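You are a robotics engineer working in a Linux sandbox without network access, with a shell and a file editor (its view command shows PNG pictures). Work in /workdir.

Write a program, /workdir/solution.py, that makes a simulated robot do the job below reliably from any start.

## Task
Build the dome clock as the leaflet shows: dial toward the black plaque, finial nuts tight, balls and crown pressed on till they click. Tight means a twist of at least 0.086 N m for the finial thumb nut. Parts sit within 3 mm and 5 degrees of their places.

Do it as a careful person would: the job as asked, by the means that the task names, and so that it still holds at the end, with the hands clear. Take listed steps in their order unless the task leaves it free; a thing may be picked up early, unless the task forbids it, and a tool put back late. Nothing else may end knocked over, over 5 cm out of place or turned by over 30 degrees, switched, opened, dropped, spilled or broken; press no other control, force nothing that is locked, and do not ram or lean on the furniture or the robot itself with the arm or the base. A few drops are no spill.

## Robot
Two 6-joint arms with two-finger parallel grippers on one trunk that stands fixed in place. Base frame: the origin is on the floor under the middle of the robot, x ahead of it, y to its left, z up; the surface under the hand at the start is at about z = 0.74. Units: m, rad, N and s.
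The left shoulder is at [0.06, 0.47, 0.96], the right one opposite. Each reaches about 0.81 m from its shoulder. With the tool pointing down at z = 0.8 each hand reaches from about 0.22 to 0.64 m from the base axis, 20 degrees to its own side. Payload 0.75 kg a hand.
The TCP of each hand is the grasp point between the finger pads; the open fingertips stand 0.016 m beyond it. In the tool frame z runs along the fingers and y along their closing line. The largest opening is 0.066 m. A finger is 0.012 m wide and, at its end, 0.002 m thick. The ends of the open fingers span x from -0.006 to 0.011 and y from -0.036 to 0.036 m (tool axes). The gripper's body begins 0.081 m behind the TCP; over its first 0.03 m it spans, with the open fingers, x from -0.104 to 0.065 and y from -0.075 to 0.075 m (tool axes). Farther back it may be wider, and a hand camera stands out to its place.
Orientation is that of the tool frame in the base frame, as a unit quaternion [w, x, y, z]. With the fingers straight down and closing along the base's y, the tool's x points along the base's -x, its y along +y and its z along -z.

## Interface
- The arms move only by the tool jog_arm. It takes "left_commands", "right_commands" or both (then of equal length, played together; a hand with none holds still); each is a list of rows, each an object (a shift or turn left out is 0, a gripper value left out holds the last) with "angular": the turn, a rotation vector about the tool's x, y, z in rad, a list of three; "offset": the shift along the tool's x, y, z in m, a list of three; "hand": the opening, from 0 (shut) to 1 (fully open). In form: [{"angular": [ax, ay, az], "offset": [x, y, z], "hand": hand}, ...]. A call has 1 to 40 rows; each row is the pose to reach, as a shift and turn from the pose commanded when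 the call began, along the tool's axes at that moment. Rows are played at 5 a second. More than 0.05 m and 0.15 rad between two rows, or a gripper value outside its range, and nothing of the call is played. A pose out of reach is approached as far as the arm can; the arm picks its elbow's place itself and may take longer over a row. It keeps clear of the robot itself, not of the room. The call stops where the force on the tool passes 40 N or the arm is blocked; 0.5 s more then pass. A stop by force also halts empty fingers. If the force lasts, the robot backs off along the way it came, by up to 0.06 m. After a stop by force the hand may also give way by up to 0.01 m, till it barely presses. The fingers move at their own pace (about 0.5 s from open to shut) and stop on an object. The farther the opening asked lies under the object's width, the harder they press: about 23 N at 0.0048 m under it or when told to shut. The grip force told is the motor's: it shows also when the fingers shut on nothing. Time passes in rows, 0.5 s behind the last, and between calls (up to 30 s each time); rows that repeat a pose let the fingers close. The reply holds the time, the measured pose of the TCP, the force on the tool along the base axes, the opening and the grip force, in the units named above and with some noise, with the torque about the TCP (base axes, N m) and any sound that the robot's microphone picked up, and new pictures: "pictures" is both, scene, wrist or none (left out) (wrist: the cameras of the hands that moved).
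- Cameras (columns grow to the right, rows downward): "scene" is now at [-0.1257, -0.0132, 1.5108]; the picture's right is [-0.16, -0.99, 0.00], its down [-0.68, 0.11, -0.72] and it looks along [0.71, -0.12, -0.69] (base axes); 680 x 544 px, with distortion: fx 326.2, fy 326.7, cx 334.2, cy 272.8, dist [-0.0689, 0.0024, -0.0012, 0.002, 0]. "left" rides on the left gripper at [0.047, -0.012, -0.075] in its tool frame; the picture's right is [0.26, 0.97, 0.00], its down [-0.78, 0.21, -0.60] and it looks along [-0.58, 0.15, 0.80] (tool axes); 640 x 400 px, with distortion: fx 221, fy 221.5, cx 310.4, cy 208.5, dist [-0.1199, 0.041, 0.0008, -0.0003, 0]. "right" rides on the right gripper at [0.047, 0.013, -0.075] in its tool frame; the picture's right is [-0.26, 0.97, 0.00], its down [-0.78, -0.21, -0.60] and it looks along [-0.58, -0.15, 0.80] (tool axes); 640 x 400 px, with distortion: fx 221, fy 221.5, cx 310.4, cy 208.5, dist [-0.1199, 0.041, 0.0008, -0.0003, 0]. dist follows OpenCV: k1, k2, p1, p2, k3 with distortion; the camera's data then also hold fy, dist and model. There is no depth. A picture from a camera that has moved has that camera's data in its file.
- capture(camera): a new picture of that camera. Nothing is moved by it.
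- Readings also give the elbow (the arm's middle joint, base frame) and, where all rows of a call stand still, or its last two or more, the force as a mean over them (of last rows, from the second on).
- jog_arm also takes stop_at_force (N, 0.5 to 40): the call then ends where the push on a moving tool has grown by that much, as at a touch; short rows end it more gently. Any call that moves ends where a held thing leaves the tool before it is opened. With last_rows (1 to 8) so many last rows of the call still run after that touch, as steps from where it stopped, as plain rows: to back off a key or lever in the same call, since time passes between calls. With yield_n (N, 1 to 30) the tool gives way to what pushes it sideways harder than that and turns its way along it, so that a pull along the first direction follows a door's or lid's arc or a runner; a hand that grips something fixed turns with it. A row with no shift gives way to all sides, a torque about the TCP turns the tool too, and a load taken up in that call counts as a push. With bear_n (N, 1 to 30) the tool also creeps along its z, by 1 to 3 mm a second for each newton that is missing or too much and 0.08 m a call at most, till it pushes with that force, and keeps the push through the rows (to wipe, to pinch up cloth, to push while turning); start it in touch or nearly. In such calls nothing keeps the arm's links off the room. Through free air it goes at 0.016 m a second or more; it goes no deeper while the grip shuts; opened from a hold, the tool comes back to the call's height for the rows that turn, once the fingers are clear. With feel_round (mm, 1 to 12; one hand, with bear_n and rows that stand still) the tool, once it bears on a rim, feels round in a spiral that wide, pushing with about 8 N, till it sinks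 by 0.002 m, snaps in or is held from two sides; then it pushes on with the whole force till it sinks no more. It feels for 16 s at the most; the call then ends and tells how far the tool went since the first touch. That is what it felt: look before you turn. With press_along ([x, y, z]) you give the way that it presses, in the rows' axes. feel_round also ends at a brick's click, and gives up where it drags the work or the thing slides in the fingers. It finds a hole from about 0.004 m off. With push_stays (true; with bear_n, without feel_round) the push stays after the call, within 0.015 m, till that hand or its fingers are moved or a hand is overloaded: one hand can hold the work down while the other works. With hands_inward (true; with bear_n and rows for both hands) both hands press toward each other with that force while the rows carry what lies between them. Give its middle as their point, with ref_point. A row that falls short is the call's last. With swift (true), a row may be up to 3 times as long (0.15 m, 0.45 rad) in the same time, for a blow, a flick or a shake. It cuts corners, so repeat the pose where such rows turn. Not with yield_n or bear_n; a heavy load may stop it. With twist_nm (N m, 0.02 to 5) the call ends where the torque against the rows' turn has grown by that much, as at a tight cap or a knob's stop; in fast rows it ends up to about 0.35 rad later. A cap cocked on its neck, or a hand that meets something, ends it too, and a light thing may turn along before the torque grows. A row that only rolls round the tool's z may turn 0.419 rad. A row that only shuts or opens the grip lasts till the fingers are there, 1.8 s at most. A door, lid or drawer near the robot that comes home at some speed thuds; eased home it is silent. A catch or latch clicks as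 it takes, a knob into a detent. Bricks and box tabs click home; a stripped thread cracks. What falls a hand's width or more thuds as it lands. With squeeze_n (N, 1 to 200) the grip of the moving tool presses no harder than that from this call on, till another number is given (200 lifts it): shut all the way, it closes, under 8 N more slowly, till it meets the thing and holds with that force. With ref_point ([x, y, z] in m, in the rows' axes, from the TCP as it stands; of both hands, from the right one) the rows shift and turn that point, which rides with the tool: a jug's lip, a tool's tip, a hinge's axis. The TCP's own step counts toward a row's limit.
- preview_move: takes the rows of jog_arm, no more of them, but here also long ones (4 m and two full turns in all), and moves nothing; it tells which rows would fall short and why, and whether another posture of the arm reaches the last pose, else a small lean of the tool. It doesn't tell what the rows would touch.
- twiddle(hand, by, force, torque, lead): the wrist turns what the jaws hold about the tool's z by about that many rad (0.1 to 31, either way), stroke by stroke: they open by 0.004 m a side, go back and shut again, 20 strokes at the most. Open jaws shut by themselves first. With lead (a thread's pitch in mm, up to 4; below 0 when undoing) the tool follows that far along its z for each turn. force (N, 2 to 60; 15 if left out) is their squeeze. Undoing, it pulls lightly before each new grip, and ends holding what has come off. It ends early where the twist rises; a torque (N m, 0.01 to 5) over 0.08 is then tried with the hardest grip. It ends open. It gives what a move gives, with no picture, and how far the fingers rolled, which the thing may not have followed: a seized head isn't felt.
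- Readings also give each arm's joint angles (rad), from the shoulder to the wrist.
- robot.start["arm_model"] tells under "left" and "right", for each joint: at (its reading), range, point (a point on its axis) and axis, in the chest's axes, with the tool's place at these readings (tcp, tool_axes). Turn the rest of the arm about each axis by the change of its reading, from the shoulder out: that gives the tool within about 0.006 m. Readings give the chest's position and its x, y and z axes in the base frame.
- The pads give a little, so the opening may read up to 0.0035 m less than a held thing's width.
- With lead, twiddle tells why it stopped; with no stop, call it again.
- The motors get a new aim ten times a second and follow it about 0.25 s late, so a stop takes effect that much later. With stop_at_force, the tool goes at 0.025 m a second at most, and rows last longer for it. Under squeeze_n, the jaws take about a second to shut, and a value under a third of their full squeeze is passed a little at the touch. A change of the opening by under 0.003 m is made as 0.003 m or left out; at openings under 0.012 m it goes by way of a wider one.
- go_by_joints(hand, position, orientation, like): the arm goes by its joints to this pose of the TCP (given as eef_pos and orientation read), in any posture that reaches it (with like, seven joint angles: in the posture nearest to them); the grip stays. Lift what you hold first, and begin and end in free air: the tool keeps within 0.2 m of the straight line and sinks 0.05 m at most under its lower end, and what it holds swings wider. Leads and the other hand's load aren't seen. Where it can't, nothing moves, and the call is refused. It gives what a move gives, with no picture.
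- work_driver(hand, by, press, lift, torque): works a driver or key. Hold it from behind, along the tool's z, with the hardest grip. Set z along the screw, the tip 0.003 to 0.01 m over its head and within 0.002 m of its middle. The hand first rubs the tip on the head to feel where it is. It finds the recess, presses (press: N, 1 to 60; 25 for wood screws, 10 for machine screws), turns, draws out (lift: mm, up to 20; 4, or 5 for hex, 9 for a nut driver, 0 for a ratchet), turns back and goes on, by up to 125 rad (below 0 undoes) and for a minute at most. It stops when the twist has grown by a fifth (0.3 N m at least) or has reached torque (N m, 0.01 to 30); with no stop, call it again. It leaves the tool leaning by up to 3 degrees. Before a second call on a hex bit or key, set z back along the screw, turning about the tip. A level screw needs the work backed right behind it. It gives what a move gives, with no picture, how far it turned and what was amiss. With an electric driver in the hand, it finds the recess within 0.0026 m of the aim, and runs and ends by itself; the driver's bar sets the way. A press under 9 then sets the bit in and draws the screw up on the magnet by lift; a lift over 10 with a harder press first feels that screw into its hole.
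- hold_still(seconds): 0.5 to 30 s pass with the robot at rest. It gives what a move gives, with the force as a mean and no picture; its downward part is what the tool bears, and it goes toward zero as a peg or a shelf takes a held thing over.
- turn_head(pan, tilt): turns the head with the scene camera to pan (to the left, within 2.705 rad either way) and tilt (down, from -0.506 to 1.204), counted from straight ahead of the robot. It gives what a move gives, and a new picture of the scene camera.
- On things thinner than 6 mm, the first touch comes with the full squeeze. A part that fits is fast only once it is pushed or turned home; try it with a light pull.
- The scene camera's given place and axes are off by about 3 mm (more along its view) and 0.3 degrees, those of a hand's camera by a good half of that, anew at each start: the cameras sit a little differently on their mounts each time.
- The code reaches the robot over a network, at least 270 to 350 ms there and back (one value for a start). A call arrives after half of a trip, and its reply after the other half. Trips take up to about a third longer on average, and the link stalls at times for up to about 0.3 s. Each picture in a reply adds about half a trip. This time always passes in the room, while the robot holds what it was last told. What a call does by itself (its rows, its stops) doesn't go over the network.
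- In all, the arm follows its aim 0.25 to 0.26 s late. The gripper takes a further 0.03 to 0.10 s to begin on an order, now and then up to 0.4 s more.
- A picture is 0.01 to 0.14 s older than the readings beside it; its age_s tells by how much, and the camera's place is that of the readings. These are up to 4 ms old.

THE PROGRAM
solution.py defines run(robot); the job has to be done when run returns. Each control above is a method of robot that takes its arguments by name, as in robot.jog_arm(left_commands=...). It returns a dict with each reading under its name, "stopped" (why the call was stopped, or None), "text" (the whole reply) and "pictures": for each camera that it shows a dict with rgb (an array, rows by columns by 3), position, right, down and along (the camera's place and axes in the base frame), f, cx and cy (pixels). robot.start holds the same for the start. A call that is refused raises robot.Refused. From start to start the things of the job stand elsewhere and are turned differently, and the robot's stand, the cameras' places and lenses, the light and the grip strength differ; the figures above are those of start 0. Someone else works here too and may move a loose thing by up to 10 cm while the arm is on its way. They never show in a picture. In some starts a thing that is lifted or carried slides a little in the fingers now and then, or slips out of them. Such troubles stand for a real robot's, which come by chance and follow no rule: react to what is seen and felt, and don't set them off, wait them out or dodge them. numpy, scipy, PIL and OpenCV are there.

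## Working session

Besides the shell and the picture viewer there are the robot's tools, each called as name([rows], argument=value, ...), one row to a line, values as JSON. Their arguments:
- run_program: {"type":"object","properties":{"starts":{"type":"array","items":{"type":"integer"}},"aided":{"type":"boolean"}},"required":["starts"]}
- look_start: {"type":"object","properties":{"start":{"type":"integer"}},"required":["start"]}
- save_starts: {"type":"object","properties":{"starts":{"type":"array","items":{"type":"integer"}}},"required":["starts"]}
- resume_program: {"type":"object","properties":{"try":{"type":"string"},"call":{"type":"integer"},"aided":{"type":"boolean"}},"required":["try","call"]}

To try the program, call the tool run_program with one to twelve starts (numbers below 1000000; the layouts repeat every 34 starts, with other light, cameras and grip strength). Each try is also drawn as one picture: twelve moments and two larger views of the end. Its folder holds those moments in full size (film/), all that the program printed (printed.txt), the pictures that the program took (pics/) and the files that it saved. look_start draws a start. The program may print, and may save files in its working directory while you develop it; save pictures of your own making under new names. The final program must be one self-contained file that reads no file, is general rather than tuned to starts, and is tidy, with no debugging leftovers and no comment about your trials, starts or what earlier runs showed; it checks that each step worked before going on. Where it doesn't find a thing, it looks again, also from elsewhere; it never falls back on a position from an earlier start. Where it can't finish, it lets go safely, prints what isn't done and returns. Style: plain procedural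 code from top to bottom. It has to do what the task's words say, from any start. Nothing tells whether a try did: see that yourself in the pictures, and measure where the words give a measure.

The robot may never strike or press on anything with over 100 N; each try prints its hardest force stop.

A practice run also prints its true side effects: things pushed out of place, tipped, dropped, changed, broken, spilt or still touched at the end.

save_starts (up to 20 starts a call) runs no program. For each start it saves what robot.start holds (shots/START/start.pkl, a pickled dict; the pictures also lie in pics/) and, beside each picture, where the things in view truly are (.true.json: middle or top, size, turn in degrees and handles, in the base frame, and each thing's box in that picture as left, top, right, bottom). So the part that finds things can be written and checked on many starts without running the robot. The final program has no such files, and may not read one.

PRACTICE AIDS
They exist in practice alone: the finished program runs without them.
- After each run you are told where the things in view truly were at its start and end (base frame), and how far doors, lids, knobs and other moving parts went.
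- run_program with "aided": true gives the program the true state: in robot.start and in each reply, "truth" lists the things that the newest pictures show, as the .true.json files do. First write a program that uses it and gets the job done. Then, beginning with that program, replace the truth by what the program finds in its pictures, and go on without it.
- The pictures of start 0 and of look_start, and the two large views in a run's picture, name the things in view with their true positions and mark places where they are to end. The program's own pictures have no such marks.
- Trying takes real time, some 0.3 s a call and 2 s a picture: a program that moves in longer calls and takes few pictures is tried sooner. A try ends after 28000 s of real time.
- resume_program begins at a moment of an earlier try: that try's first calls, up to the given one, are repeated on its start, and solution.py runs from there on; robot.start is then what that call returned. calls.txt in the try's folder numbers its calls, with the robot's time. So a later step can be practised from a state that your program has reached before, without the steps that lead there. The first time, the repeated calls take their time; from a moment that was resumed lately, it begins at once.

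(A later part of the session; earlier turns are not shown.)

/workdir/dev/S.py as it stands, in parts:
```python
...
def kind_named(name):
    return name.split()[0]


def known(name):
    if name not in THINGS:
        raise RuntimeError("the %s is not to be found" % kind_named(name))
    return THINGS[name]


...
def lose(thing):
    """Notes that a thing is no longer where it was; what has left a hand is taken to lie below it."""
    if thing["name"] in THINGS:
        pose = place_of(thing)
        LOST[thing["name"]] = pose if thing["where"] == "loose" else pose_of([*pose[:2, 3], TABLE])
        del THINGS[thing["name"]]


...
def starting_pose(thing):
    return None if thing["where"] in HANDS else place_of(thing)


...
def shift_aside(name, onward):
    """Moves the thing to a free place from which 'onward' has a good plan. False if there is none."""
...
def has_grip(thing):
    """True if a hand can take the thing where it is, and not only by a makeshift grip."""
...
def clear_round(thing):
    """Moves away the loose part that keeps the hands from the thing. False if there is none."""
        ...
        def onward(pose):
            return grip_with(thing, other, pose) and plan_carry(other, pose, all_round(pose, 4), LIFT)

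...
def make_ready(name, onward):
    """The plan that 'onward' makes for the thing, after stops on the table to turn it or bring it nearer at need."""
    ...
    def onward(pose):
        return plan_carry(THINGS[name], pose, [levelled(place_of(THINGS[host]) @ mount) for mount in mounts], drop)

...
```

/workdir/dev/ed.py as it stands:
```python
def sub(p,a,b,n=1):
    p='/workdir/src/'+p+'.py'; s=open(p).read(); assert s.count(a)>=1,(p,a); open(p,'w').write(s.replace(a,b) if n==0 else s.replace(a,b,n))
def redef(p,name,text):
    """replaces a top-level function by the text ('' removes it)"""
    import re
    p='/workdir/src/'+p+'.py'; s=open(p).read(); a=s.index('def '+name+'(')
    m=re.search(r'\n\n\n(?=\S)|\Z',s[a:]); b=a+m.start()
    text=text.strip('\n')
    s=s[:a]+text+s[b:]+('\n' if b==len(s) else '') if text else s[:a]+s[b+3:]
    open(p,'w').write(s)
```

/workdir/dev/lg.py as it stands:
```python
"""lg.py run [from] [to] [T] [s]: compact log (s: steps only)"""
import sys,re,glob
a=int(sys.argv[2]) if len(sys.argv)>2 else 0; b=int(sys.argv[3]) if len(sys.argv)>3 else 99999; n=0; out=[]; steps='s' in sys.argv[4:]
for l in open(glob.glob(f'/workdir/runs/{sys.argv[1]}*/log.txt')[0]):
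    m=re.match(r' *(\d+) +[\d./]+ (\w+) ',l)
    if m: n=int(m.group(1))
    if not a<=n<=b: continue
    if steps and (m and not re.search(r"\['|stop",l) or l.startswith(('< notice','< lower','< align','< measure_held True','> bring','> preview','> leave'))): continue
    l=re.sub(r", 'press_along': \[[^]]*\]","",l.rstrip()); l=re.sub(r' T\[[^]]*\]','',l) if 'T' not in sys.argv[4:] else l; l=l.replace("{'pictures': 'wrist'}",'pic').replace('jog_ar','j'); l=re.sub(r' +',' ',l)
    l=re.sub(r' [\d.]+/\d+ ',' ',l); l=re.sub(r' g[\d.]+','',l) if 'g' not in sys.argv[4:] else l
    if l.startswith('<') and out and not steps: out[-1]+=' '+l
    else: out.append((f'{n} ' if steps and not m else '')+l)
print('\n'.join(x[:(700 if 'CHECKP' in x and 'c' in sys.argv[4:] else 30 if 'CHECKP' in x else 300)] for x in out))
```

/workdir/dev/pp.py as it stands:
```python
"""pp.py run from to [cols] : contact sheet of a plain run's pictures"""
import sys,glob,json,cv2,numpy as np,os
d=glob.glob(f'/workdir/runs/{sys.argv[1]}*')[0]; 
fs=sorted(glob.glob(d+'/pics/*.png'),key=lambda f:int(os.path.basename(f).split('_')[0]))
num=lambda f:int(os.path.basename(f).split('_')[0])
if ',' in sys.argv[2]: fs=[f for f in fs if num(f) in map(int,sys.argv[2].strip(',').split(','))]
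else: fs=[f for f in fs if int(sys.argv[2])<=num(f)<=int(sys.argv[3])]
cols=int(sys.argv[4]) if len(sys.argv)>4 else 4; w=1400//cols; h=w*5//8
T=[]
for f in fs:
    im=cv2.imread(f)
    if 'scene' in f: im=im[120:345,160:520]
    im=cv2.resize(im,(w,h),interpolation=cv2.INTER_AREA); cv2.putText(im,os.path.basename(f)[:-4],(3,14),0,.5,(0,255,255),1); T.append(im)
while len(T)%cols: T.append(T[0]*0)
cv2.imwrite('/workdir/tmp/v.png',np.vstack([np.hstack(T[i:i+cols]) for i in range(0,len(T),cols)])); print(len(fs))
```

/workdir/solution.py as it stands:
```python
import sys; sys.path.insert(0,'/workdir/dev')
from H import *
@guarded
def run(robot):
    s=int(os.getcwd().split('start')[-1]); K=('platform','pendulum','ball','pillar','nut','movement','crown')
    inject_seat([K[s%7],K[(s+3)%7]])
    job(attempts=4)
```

```bash
cd /workdir; python dev/lg.py 052_start447 250 975 s | grep -v "^[0-9]* < \(let_down\|find_turn\|examine \)" | cut -c1-150 | head -150
```

```text
251 DROP ball 1 1
252 !! 252 At the balls: the ball slipped from the fingers.
252 > stand_back
259 > seek_in_seat ball 1
259 > examine pendulum 0.7679
279 < sits False
279  TRUE pendulum ball [0.36, 0.138, 0.749] yaw -135.0 tilt 0 [0.74, 0.759]
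279  TRUE pendulum ball [0.32, 0.007, 0.777] yaw -174.0 tilt 153 [0.762, 0.793]
279  TRUE pendulum ball [0.525, 0.174, 0.757] yaw -151.0 tilt 0 [0.748, 0.767]
279  TRUE pendulum ball [0.675, 0.217, 0.749] yaw 22.0 tilt 0 [0.74, 0.759]
279 < seek_in_seat ('ball 1', False, None)
279 > take_stock
281 > settle_base 1.0472
292 < find_rods base:l [379.2 2.8 740.7]y-108.1t0.3
292 > search [1]
292 < find
299 < find
320 < find
338 < find ball 1:l [678.3 218.2 740.1]y0.0t0.0; ball 3:l [528.6 174.9 748. ]y-0.0t0.0; ball 4:l [363.3 140. 740. ]y-0.0t0.0; nut 1:l [ 308.2 -152.1 7
354 < find ball 1:l [678.3 218.8 739.8]y-0.0t0.0; ball 2:l [528.5 175.2 747.9]y-0.0t0.0; ball 3:l [363.4 140.1 740.1]y0.0t0.0; nut 1:l [ 307.7 -151.5 
368 < true_rest nut 4 1.34 [ 308.5 -151.9 747.9]y54.8t90.0
376 < true_rest nut 4 1.33 [ 336.8 -281.7 747.8]y-172.6t90.0
386 < true_rest crown 4 1.29 [ 373.3 -214.2 748.2]y-60.8t90.0
406 < find ball 4:l [555.6 214.2 748. ]y0.0t0.0
409 < find ball 4:l [555.5 214.3 748. ]y0.0t0.0
412 < find ball 4:l [555.5 214.4 748. ]y0.0t0.0
414 < find ball 4:l [555.5 214.3 748. ]y0.0t0.0
418 < find
418 > clear_deck ball 4
430 < seek_on_deck 0.87 [323.1 7.5 768.1]y0.3t0.0
447 < seek_on_deck 0.75 [323. 8.2 767.7]y-0.7t0.0
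447 > take ball 4 <r c1.8 lean15 lean15>
460 > set_down ball 4 <r c1.8 lean15 lean15>
476 > examine pendulum 0.7679
483 > examine_ball ball 3
487 < ball_pose None 0.00
491 < ball_pose None 0.00
495 < ball_pose [362.8 140.3 740. ]y0.0t0.0 0.08
497 < ball_pose [362.9 140.3 740. ]y0.0t0.0 0.08
499 < ball_pose [363. 140.3 740. ]y0.0t0.0 0.11
501 < ball_pose [363. 140.3 740. ]y0.0t0.0 0.12
503 < ball_pose [362.9 140.3 740. ]y0.0t0.0 0.07
507 < ball_pose [362.9 140.3 740. ]y0.0t0.0 0.09
507 < examine_ball ball 3:l [363. 140.3 740.2]y-0.0t0.0
507 > seat_part ball 3 pendulum [96] 0.0060 0.0750
511 > take ball 3 <l c0.8 lean30 lean30>
532 > let_down left [368.8 24.3 806.5]y147.1t150.3 0.0060 0.0004
543 > examine pendulum 0.7679
549 > press_on ball 3 [3] 0
 562 j3 R [363.3 31.3 818.5] F[0.1, 0.7, 15.0] w0.0 ['heard: snap']
564 < press_on True
564 > examine pendulum 0.7679
571 > examine_ball ball 4
574 < ball_pose None 0.00
577 < ball_pose None 0.00
579 < ball_pose [ 440. -173.1 757.8]y-105.0t153.0 1.82
579 < examine_ball ball 4:l [ 440.1 -173.2 757.7]y-103.8t153.0
579 > take ball 4 <r c2.2 lean30 lean52>
592 > set_down ball 4 <r c2.2 lean30 lean52>
592 REFUSED go_by_joints it found no way there; nothing moved
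606 > examine_ball ball 4
608 < ball_pose None 0.00
612 < ball_pose None 0.00
614 < ball_pose [ 449.4 -172. 755. ]y-145.0t124.0 1.13
614 < examine_ball ball 4:l [ 449.5 -172. 754.8]y-144.1t124.0
614 > take ball 4 <r c0.8 lean15 lean38>
627 > set_down ball 4 <r c0.8 lean15 lean38>
641 > examine_ball ball 4
644 < ball_pose None 0.00
648 < ball_pose None 0.00
650 < ball_pose [ 449.3 -174.4 757.8]y160.0t153.0 2.06
650 < examine_ball ball 4:l [ 449.4 -174.4 757.9]y160.1t153.0
650 > take ball 4 <r c1.4 lean15 lean37>
663 > set_down ball 4 <r c1.4 lean15 lean37>
676 > examine_ball ball 4
679 < ball_pose None 0.00
682 < ball_pose None 0.00
684 < ball_pose [ 431.7 -167.2 751.9]y-175.0t101.0 1.39
684 < examine_ball ball 4:l [ 431.7 -167.2 751.6]y-175.0t101.0
684 > take ball 4 <r c0.6 lean30 lean20>
698 > set_down ball 4 <r c0.6 lean30 lean20>
712 > examine_ball ball 4
714 < ball_pose None 0.00
717 < ball_pose None 0.00
721 < ball_pose [ 431.2 -171.7 747.6]y20.0t71.0 0.19
721 < examine_ball ball 4:l [ 431.2 -171.9 747.3]y21.0t71.0
721 > take ball 4 <r c2.0 lean30 lean41>
736 > set_down ball 4 <r c2.0 lean30 lean41>
737 REFUSED go_by_joints it found no way there; nothing moved
750 > examine_ball ball 4
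752 < ball_pose None 0.00
756 < ball_pose None 0.00
760 < ball_pose [ 446.7 -164.8 740. ]y0.0t0.0 0.08
763 < ball_pose [ 446.5 -165. 740. ]y0.0t0.0 0.19
763 < examine_ball ball 4:l [ 446.5 -165. 740.1]y-0.0t0.0
763 > seat_part ball 4 pendulum [24] 0.0060 0.0750
766 > take ball 4 <r c1.0 lean15 lean15>
779 REFUSED go_by_joints it found no way there; nothing moved
786 > let_down right [399.8 -20.3 804.3]y155.4t164.9 0.0060 -0.0019
798 > examine pendulum 0.7679
804 > press_on ball 4 [3] 0
 817 j3 R [400.8 -21.7 819. ] F[2.2, 0.3, 13.8] w0.0 ['heard: snap']
819 < press_on True
819 > examine pendulum 0.7679
827 > examine_ball ball 2
832 < ball_pose None 0.00
834 < ball_pose None 0.00
836 < ball_pose [528.5 175.7 748. ]y0.0t0.0 0.15
840 < ball_pose [528.5 175.7 748. ]y0.0t0.0 0.19
840 < examine_ball ball 2:l [528.5 175.8 748.1]y0.0t0.0
840 > seat_part ball 2 pendulum [48] 0.0060 0.0750
844 > take ball 2 <l c2.7 lean15 lean15>
859 REFUSED go_by_joints it found no way there; nothing moved
866 > let_down left [394.4 14.6 803.5]y37.4t164.9 0.0060 -0.0002
877 > examine pendulum 0.7679
883 > press_on ball 2 [3] 0
 895 j3 L [406.8 20.8 818.9] F[-2.4, 3.8, 14.3] w0.0 ['heard: snap']
897 < press_on True
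897 > examine pendulum 0.7679
903 > examine_ball ball 1
907 < ball_pose None 0.00
909 < ball_pose None 0.00
911 < ball_pose [678.2 219.2 740. ]y0.0t0.0 0.24
911 < examine_ball ball 1:l [678.1 219.2 739.9]y-0.0t0.0
911 > seat_part ball 1 pendulum [24] 0.0060 0.0750
915 > take ball 1 <l c1.4 lean30 lean30>
936 > let_down left [359.9 -10.7 807.9]y169.8t149.6 0.0060 -0.0017
948 > examine pendulum 0.7679
954 > press_on ball 1 [3] 0
 966 j3 R [352.7 -13.7 819.5] F[-1.0, 0.7, 15.5] w0.0 ['heard: snap']
968 < press_on True
968 > examine pendulum 0.7679
975 CHECKPOINT 3 975 | base:l 
975 ## turning the pendulum true
975 > settle_base 0.4363
```

```bash
cd /workdir; python dev/pp.py 052_start447 1590 1650 4; ls runs/052_start447/pics | awk -F_ '$1>1595 && $1<1650' | tr '\n' ' '; python dev/lg.py 052_start447 1890 1980 s | cut -c1-160; cat src/h_grips.py
```

```text
15
1606_left.json 1606_left.png 1608_left.json 1608_left.png 1611_right.json 1611_right.png 1615_right.json 1615_right.png 1617_right.json 1617_right.png 1619_right.json 1619_right.png 1623_right.json 1623_right.png 1626_right.json 1626_right.png 1629_left.json 1629_left.png 1631_left.json 1631_left.png 1634_right.json 1634_right.png 1636_right.json 1636_right.png 1639_right.json 1639_right.png 1647_right.json 1647_right.png 1649_right.json 1649_right.png 1890 < measure_held False [50. -1.9 64.8]y66.1t139.9
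1902 !! 1902 At the movement: the movement doesn't go on.
1902 > stand_back
1904 > seek_in_seat movement
1904  TRUE clock movement [0.456, -0.169, 0.776] yaw 83.0 tilt 0 [0.74, 0.812]
1904 < seek_in_seat ('movement', True, None)
1904 > take_stock
1906 > settle_base 1.0472
1917 > examine platform 1.0472
1921 < find_turn 2 [378.7 7.2 838.2]y73.4t0.0
1921 < examine [378.7 7.2 838.2]y73.4t0.0
1921 > search [1]
1921 > check_front movement
1924 < front_evidence 1.28
1924 < check_front movement:l [ 456.6 -167. 740.2]y82.8t0.0
1924 > check_front base
1928 < front_evidence 0.54
1932 < front_evidence 1.75
1932 < check_front base:l [379.3 6.3 741.3]y-106.9t0.1
1932 > examine platform 0.0698
1938 < find_turn 2 [378.8 6.9 838.7]y73.4t0.0
1938 < examine [378.8 6.9 838.7]y73.4t0.0
1938 > seat_part movement platform [1] 0.0100 0.0700
1941 > take movement <r c0.9 lean15 lean15>
1955 REFUSED go_by_joints it found no way there; nothing moved
1962 > let_down right [375.7 7.7 891.3]y-16.5t165.4 0.0100 0.0000
1969 < let_down True miss [ 0.3 -1.1 0.5] short 0.0 q3 0.90
1973 > examine movement 0.0698
1979 < find_turn 2 [379.7 7.4 841.8]y-106.4t0.1
1979 < examine [379.7 7.4 841.8]y-106.4t0.1
1979 CHECKPOINT 8 1979 | base:
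1979 ## the crown
1979 > seat_part crown movement [24] 0.0078 0.0600


# ---------------------------------------------------------------- choosing a grip

SPOKES = 24
SPOKE = 2 * np.pi / SPOKES
LIFT = 0.08
LEANS = np.array([-40, -30, -15, 0, 15, 30, 40, 50, 60])
STEEPEST = {"base": 60, "pendulum": 60, "dome": 60}  # how far the tool may lean on these (degrees); 50 on the rest
# The tool's headings, in spokes from the thing's own x, or from its axis where it lies.
EVERY, ALONG, ACROSS = range(SPOKES), (0, 12), (6, 18)
SKEW = (1, 2, 3, 9, 10, 11, 13, 14, 15, 21, 22, 23)  # these hold a thing only roughly, to move it on the table
# Where things may be pinched: the headings, the point, how far beyond the TCP that lies, the width there (mm), a cost.
PINCHES = {
    "base": [(EVERY, (0, 0, 35), 10, 17.4, 0), (EVERY, (-ROD, 0, 52), 10, 4.3, 0), (EVERY, (ROD, 0, 52), 10, 4.3, 0)],
    "base with pillars": [(EVERY, (-ROD, 0, 58), 10, 13.4, 0), (EVERY, (ROD, 0, 58), 10, 13.4, 0)],
    "pendulum": [(EVERY, (0, 0, 55), 6, 10.7, 0)],
    "ball": [(EVERY, (0, 0, 8.8), 10, 19.6, 0)],
    "pillar": [(EVERY, (0, 0, 60), 6, 15.5, 0)],
    "platform": [(ALONG, (0, 0, 1.5), 9, 27.4, 0), (ALONG, (0, 0, 1.2), 16, 27.4, 2),  # by its edges, or by a pin
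                 (EVERY, (-14, 0, 10), 11.5, 5, 6), (EVERY, (14, 0, 10), 11.5, 5, 6)],
    "nut": [(EVERY, (0, 0, 9.5), 10.5, 15, 0)],
    "movement": [(ACROSS, (0, 0, 44), 6, 47.5, 0), (ALONG, (0, -2.2, 44), 6, 31.2, 4),  # sides, dial and back, or boss
                 (EVERY, (0, 0, 68), 11, 14.4, 6)],
    "crown": [(EVERY, (0, 0, 20), 10.2, 16, 0)],
    "dome": [(EVERY, (0, 0, 214), 7, 23.5, 0)],
}
LYING_PINCHES = {
    "pendulum": [(ALONG, (0, 0, 55), 10, 10.7, 0), (SKEW, (0, 0, 55), 10, 10.7, 5),
                 (ALONG, (0, 0, 6), 11, 7.2, 3), (SKEW, (0, 0, 6), 11, 7.2, 6)],
    "pillar": [(ALONG, (0, 0, 60), 10, 14.3, 0), (ALONG, (0, 0, 35), 10, 13, 1.5), (SKEW, (0, 0, 35), 10, 13, 5)],
    "nut": [(ALONG, (0, 0, 9.5), 10.5, 15, 0), (ACROSS, (0, 0, 14), 10.5, 28, 2), (SKEW, (0, 0, 7), 10.5, 15, 5)],
    "movement": [(ALONG, (0, 0, 44), 6, 47.5, 0), (SKEW, (0, 0, 36), 6, 47.5, 5), (EVERY, (0, -16, 35.5), 14, 61.5, 2)],
    "movement on its side": [(ALONG, (0, -2.2, 44), 6, 31.2, 0), (SKEW, (0, -2.2, 36), 6, 31.2, 5)],
    "crown": [(ALONG, (0, 0, 20), 10.2, 16, 0), (ACROSS, (0, 0, 17), 10.2, 34, 2), (SKEW, (0, 0, 20), 10.2, 16, 5)],
}


def upright(pose):
    return tilt_of(pose) < 0.2


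def lying(pose):
    return tilt_of(pose) > 1


def heading_of(pose):
    """Where a thing's axis points if it lies or leans, else where its own x points."""
    return yaw_of(pose) if upright(pose) else float(np.arctan2(pose[1, 2], pose[0, 2]))


def tool_rot(heading, lean):
    """With a lean above 0 the tool points along the heading, the camera beneath it."""
    return rot_z(heading) @ rot_y(-lean) @ FLIP[:3, :3]


def pinches_on(kind, pose):
    """The pinches that suit the way a thing rests, and the axes in which their headings and leans count."""
    level = rot_z(heading_of(pose))
    if kind == "ball" or upright(pose):
        return PINCHES["base with pillars" if kind == "base" and built("pillar") else kind], level
    if not lying(pose):
        return PINCHES[kind], pose[:3, :3]
    if kind != "movement":
        return LYING_PINCHES.get(kind, []), level
    axis = np.abs(pose[2, :2]).argmin()
    across = pose[:3, axis] * np.sign(pose[:3, axis] @ level[:, 1])
    return LYING_PINCHES["movement on its side" if axis else "movement"], rot_between(level[:, 1], across) @ level


def grips_on(kind, pose):
    """The grips that could take the thing where it is."""
    grips, (pinches, frame) = [], pinches_on(kind, pose)
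    tipped = frame[2, 2] < 0.99
    for spokes, point, depth, width, cost in pinches:
        spare = 15 * (spokes is SKEW)
        hold = {"widths": np.array([width - 3, width + 3 + spare]) * MM, "rough": spokes is SKEW,
                "opening": min(WIDEST, (width + 13 + spare + 13 * tipped) * MM)}
        for lean, spoke in product(LEANS[LEANS <= STEEPEST.get(kind, 50)] * DEG, spokes):
            rot = frame @ tool_rot(spoke * SPOKE, lean)
            pad = MM * np.array([4.7 + 1.5 * np.sin(lean), 0, depth + 2 * abs(np.sin(lean))])
            if kind == "nut" and upright(pose) and lean == 0:
                pad[0] = 1 * MM  # near the axis that the wrist rolls about
            on_flat = 6 * (np.sin(tilt_of(pose)) * np.sin(spoke * SPOKE)) ** 2 * (kind == "ball")
            tool = pose_of(carry(pose, MM * np.array(point)) - rot @ pad, rot)
            grips.append(dict(hold, grip=inverse(pose) @ tool, pad=pad, cost=cost + on_flat))
    return grips


def all_round(pose, count=SPOKES):
    """The pose turned about the vertical through its origin, in so many steps."""
    return [twisted(pose, np.r_[0, 0, 0, 0, 0, k * 2 * np.pi / count]) for k in range(count)]


def station(hand, tool, height):
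    """A place of the tool that is reached from so far straight above, with the cost of its postures."""
    path = joints_along(hand, (shifted(tool, share * height * UP) for share in (0, 0.15, 0.4, 0.7, 1)))
    cost = np.inf
    if path and not any(hand == other and gap(tool, barred) < 0.03 and norm(twist_between(tool, barred)[3:]) < 0.4
                        for other, barred in ROOM["barred"]):
        cost = 0.5 * strain(path[0]) + 0.3 * strain(path[-1]) + 0.5 * tilt_of(tool @ FLIP) ** 2
        cost += 0.4 * max(0.0, 1.6 - path[0][2])  # a stretched arm is unsteady
    return {"hand": hand, "tool": tool, "rise": height, "path": path, "cost": cost, "crowding": None}


def crowding(place, opening, cloud, own=None):
    """What it costs that things stand near the hand on its way down to a station."""
    if place["crowding"] is None:
        room = 1.0
        for q in place["path"]:
            room = min(room, clearance(place["hand"], q, opening, cloud, limit=0.012))
            if room < 0.001 or (own is not None and clearance(place["hand"], q, opening, own, limit=0.002) < 0.001):
                room = 0.0
                break
        place["room"] = room
        place["crowding"] = np.inf if room < 0.001 else 3 * (1 - room / 0.012) ** 3
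    return place["crowding"]


def plan_carry(thing, here, goals, drop, steepest=None):
    """The best way to take a thing from 'here' (None: it is in a hand already) and set it at one of the goals, or None.

    It is let down from 'drop' above the goal, the tool leaning by 'steepest' at most.
    """
    kind = thing["kind"]
    if steepest is None:
        steepest = LEANS.max() if here is None else STEEPEST.get(kind, 50)
    lowest = -np.cos((steepest + 4) * DEG)
    options, goals = [], np.array(goals)
    held = here is None and dict(thing["hold"], grip=inverse(thing["in_hand"]))
    for hand in [thing["where"]] if held else HANDS:
        sets = {}
        for grip in [held] if held else grips_on(kind, here):
            ends = [end for end in goals @ grip["grip"]
                    if end[2, 2] < lowest and (lying(goals[0]) or not grip["rough"])]
            pick_up = {"cost": 0.0, "crowding": 0.0} if held or not ends else station(hand, here @ grip["grip"], LIFT)
            for end in ends if pick_up["cost"] < np.inf else ():
                key = np.floor(end[:3] * [100, 100, 100, 2000] + 0.37).tobytes()
                if key not in sets:
                    sets[key] = station(hand, end, drop)
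                options.append((grip["cost"] + pick_up["cost"] + 1.5 * sets[key]["cost"], pick_up, sets[key], grip))
    cloud, own = obstacles([thing["name"]]), carry(place_of(thing) if held else here, KINDS[kind]["skin"]).T
    best = {"cost": np.inf}
    for cost, pick_up, put_down, grip in sorted(options, key=lambda option: option[0]):
        if cost >= best["cost"]:
            break
        cost += crowding(pick_up, grip["opening"], cloud, own)
        if cost < best["cost"]:
            cost += crowding(put_down, grip["opening"] - 0.004, cloud)
        if cost < best["cost"]:
            best = dict(grip, cost=cost, hand=put_down["hand"], take=pick_up, set=put_down,
                        goal=put_down["tool"] @ inverse(grip["grip"]))
    return best if best["cost"] < np.inf else None


def resting(kind, spot, rot=np.eye(3)):
    """The pose of a thing that rests on the table so turned, its middle over the spot."""
    solid = KINDS[kind]["solid"]
    middle = rot @ solid["middle"]
    lowest = (np.vstack(solid["corners"]) @ rot[2]).min()
    return pose_of([spot[0] - middle[0], spot[1] - middle[1], TABLE - lowest], rot)


def all_rests(kind, spot, rot=np.eye(3)):
    return [resting(kind, spot, rot_z(k * SPOKE) @ rot) for k in range(SPOKES)]


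def free_spots(thing):
    """Places on the table with room for the thing and a hand, the handiest first."""
    cloud, spots = obstacles([thing["name"]], [ROOM["reserved"]]).T, ROOM["table"]
    footprint = np.linalg.norm(KINDS[thing["kind"]]["hull"]["corners"][:, :2], axis=1).max()
    room = KDTree(cloud[:, :2]).query(spots, distance_upper_bound=0.2)[0] - max(footprint, 0.017)
    tall = KDTree(cloud[cloud[:, 2] > TABLE + 0.05, :2]).query(spots, distance_upper_bound=0.2)[0]
    reach = np.min([np.linalg.norm(spots - SHOULDER[hand][:2], axis=1) for hand in HANDS], axis=0)
    cost = (np.maximum(0.06 - room, 0) / 0.04) ** 2 + (np.maximum(0.14 - tall, 0) / 0.08) ** 2
    cost += ((reach - 0.43) / 0.15) ** 2
    cost += np.linalg.norm(spots - place_of(thing)[:2, 3], axis=1) + 2 * np.abs(spots[:, 1])
    cost[(room < 0.018) | (ROOM["inside"] < footprint + 0.02)] = np.inf
    chosen = []
    while len(chosen) < 24 and cost.min() < np.inf:
        chosen.append(spots[cost.argmin()])
        cost[np.linalg.norm(spots - chosen[-1], axis=1) < 0.065] = np.inf
    return chosen


def starting_pose(thing):
    return None if thing["where"] in HANDS else place_of(thing)


def plan_stop(thing, onward):
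    """The best carry to a place on the table from where 'onward' has a plan, or else where it can be stood up."""
    kind, here, lay = thing["kind"], starting_pose(thing), thing["stay"]["pose"]
    spots, standing, as_is = free_spots(thing), np.eye(3), lay[:3, :3]

    def stand_up(pose):
        return plan_carry(thing, pose, all_rests(kind, pose[:2, 3]), LIFT)

    ways = [(standing, onward)] if upright(lay) else [(as_is, onward), (standing, onward), (as_is, stand_up)]
    for rot, then in ways[:1] if kind == "crown" else ways:
        best = {"total": np.inf}
        for number, spot in enumerate(spots):
            rests = all_rests(kind, spot, rot)
            if best["total"] < 3 + 0.5 * number or not plan_carry(thing, here, rests, LIFT):
                continue
            for group in [rests] if rot is standing and not KINDS[kind]["turns"] else [[pose] for pose in rests[::2]]:
                later = then(group[0])
                first = later and later["cost"] < best["total"] and plan_carry(thing, here, group, LIFT)
                if first and first["cost"] + later["cost"] + 0.1 * number < best["total"]:
                    best = dict(first, total=first["cost"] + later["cost"] + 0.1 * number)
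        if best["total"] < np.inf:
            return best
    return None
```

View /workdir/tmp/v.png

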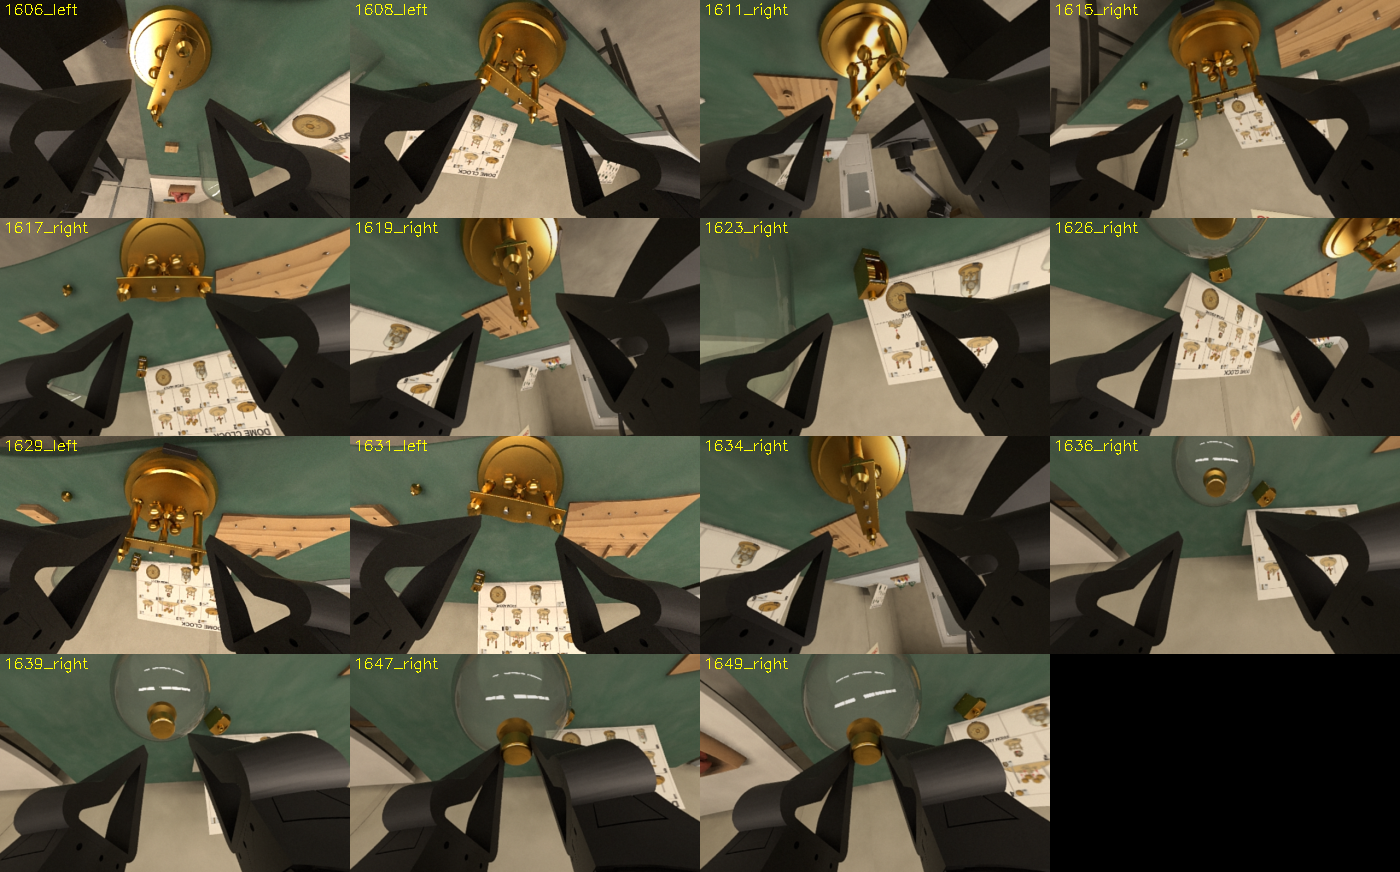

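```bash
cd /workdir; python dev/lg.py 052_start443 1438 1670 s | cut -c1-170 | head -70; python dev/lg.py 052_start440 1180 1275 s | cut -c1-170
```

```text
1440 DROP movement 0
1441 !! 1441 At the movement: the movement slipped from the fingers.
1441 > stand_back
1443 > seek_in_seat movement
1443 > examine movement 0.1396
1449 < find_turn 0 [308.3 10.9 841.8]y-126.1t0.0
1452 < find_turn 0 [307.6 10.7 841.9]y-121.4t0.0
1455 < find_turn 0 [307.9 10.8 841.8]y-121.8t0.0
1455  TRUE clock movement [0.211, 0.062, 0.772] yaw -91.0 tilt 133 [0.732, 0.812]
1455 < seek_in_seat ('movement', False, None)
1455 > take_stock
1457 > settle_base 1.0472
1470 > examine platform 1.0472
1474 < find_turn 2 [308.2 11. 838.1]y57.6t0.0
1474 < examine [308.2 11. 838.1]y57.6t0.0
1474 > search [1]
1474 < find
1481 < find
1500 < find
1518 < find
1539 < find
1539 !! 1539 At the movement: the movement is not to be found.
1539 > stand_back
1541 > take_stock
1543 > settle_base 1.0472
1556 > examine platform 1.0472
1560 < find_turn 2 [308.4 10.9 838.4]y57.4t0.0
1560 < examine [308.4 10.9 838.4]y57.4t0.0
1560 > search [1]
1560 < find
1567 < find
1586 < find
1604 < find
1625 < find
1625 !! 1625 At the movement: the movement is not to be found.
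1625 > stand_back
1627 > take_stock
1629 > settle_base 1.0472
1642 > examine platform 1.0472
1646 < find_turn 2 [308.7 10.8 838.4]y57.4t0.0
1646 < examine [308.7 10.8 838.4]y57.4t0.0
1646 > search [1]
1646 < find
1653 < find movement:l [192.3 -28.8 740. ]y-90.0t0.0
1657 < find movement:l [215.5 56. 740. ]y-22.5t0.0
1669 < true_rest movement 4 0.98 [186.7 70. 792. ]y-91.0t130.8
1669 !! 1669 At the movement: no hand can stand the movement up.
1669 FAILED at the movement
1669 CHECKPOINT fail 1669 | ba
1669 calls 1669 sim 3306 real 4256
1180 < refit True [ 257.5 -157.4 748.5]y-117.2t90.0
1183 < refit True [ 257.5 -157.5 748.5]y-173.2t90.0
1191 > set_down crown <r c0.2 lean15 lean15>
1194 go_by_0 R [ 491.3 -367. 874.7] F[-0.1, -0.2, -1.9] w0.0 stopped (right hand): the held thing left the tool; the commanded pose is now the measured one ['heard: thud'
1194 !! 1194 At the crown: the crown slipped from the fingers.
1194 > stand_back
1197 > take_stock
1199 > settle_base 1.0472
1213 > examine movement 1.0472
1219 < find_turn 2 [309.4 14. 842. ]y57.8t0.0
1219 < examine [309.4 14. 842. ]y57.8t0.0
1219 > search [1]
1219 < find crown:l [ 528.2 -343.6 748.4]y2.3t90.0
1222 < find crown:l [ 529. -345.5 748.4]y-70.8t90.0
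1232 < true_rest crown 4 1.27 [ 528.9 -346. 748.3]y19.5t90.0
1232 > seat_part crown movement [24] 0.0078 0.0600
1236 > take crown <r c1.7 lean50 lean40>
1251 REFUSED go_by_joints it found no way there; nothing moved
1260 DROP crown 3
1261 !! 1261 At the crown: the crown slipped from the fingers.
1261 > stand_back
1262 go_by_0 R [304.1 4.8 943.6] F[0.2, 1.1, -0.4] w23.8 ['heard: thud, thud, thud']
1263 j2 R [304.5 5.1 943.9] F[0.5, 1.6, 0.8] w23.8 ['heard: thud, thud']
1266 > seek_in_seat crown
```

View /workdir/runs/052_start443/film.png

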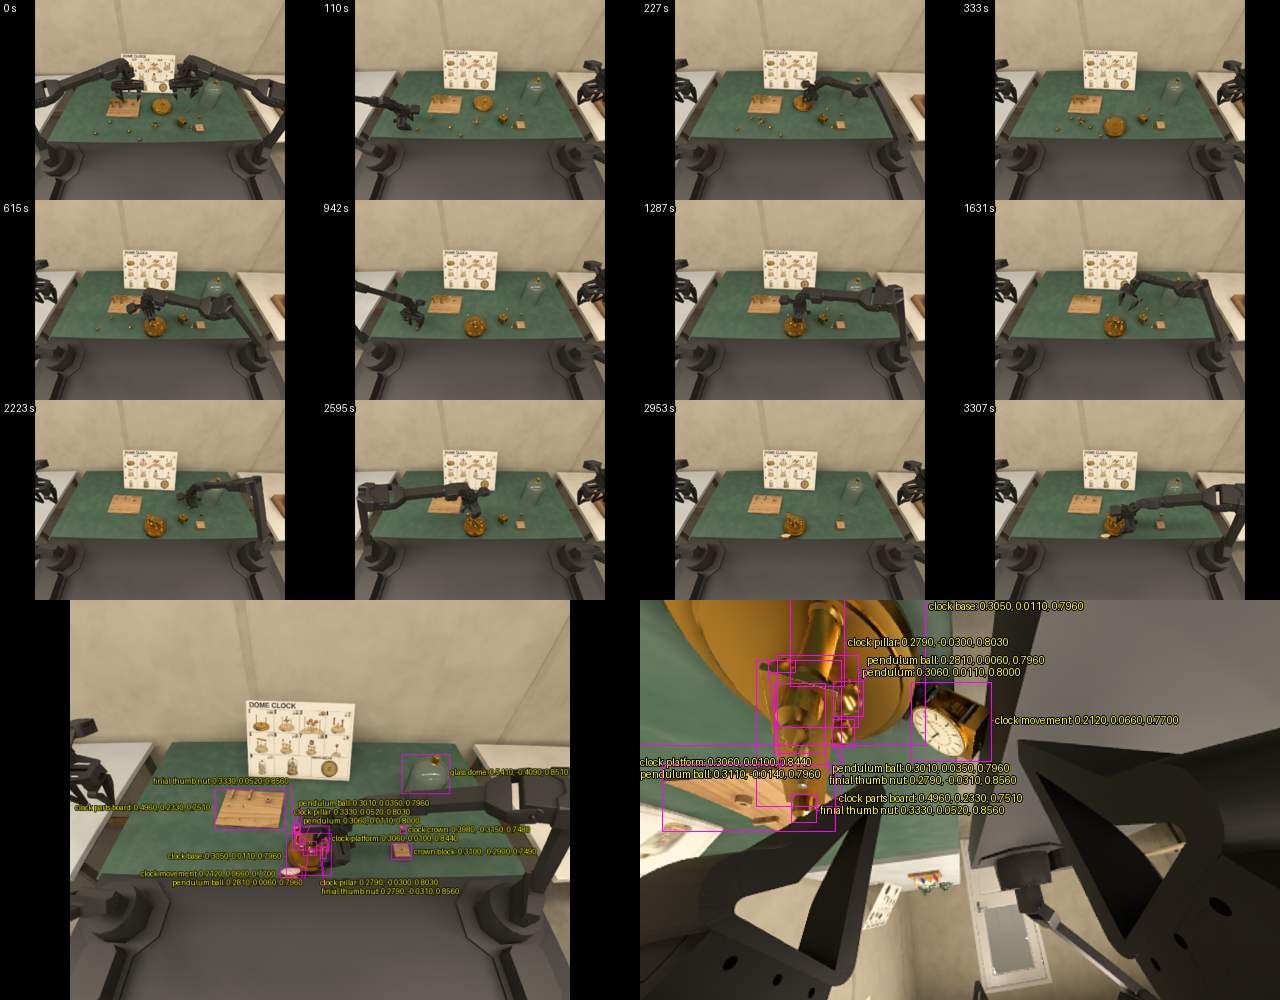

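```bash
cd /workdir/dev; python - <<'E'
from ed import *
redef('k_handling','make_ready','''def make_ready(name, onward):
    """The plan that 'onward' makes for the thing, after stops on the table to turn it or bring it nearer at need."""
    bearable = 6
    for rounds_left in range(6, -1, -1):
        thing = known(name)
        plan = onward(starting_pose(thing))
        if not rounds_left or plan and plan["cost"] < bearable:
            break
        if not (thing["where"] == "loose" and not has_grip(thing) and clear_round(thing)):
            if not shift_aside(name, onward):
                break
            bearable += 3
    if not plan:
        if thing["where"] == "loose":
            lose(thing)  # to look at it afresh
        raise RuntimeError("no hand can bring the %s to its place" % kind_named(name))
    return plan
''')
E
python -c "import du,H"; cd ..; python tmp/unused.py; awk 'length>120' dev/S.py; sed -n '/^def make_ready/,/^def let_down/p' dev/S.py; cp dev/S.py solution.py; cp dev/S.py tmp/S_053.py
```

```text
unused run
local unused unload pose
def make_ready(name, onward):
    """The plan that 'onward' makes for the thing, after stops on the table to turn it or bring it nearer at need."""
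    bearable = 6
    for rounds_left in range(6, -1, -1):
        thing = known(name)
        plan = onward(starting_pose(thing))
        if not rounds_left or plan and plan["cost"] < bearable:
            break
        if not (thing["where"] == "loose" and not has_grip(thing) and clear_round(thing)):
            if not shift_aside(name, onward):
                break
            bearable += 3
    if not plan:
        if thing["where"] == "loose":
            lose(thing)  # to look at it afresh
        raise RuntimeError("no hand can bring the %s to its place" % kind_named(name))
    return plan


def let_down(hand, goal, entry, short):
```

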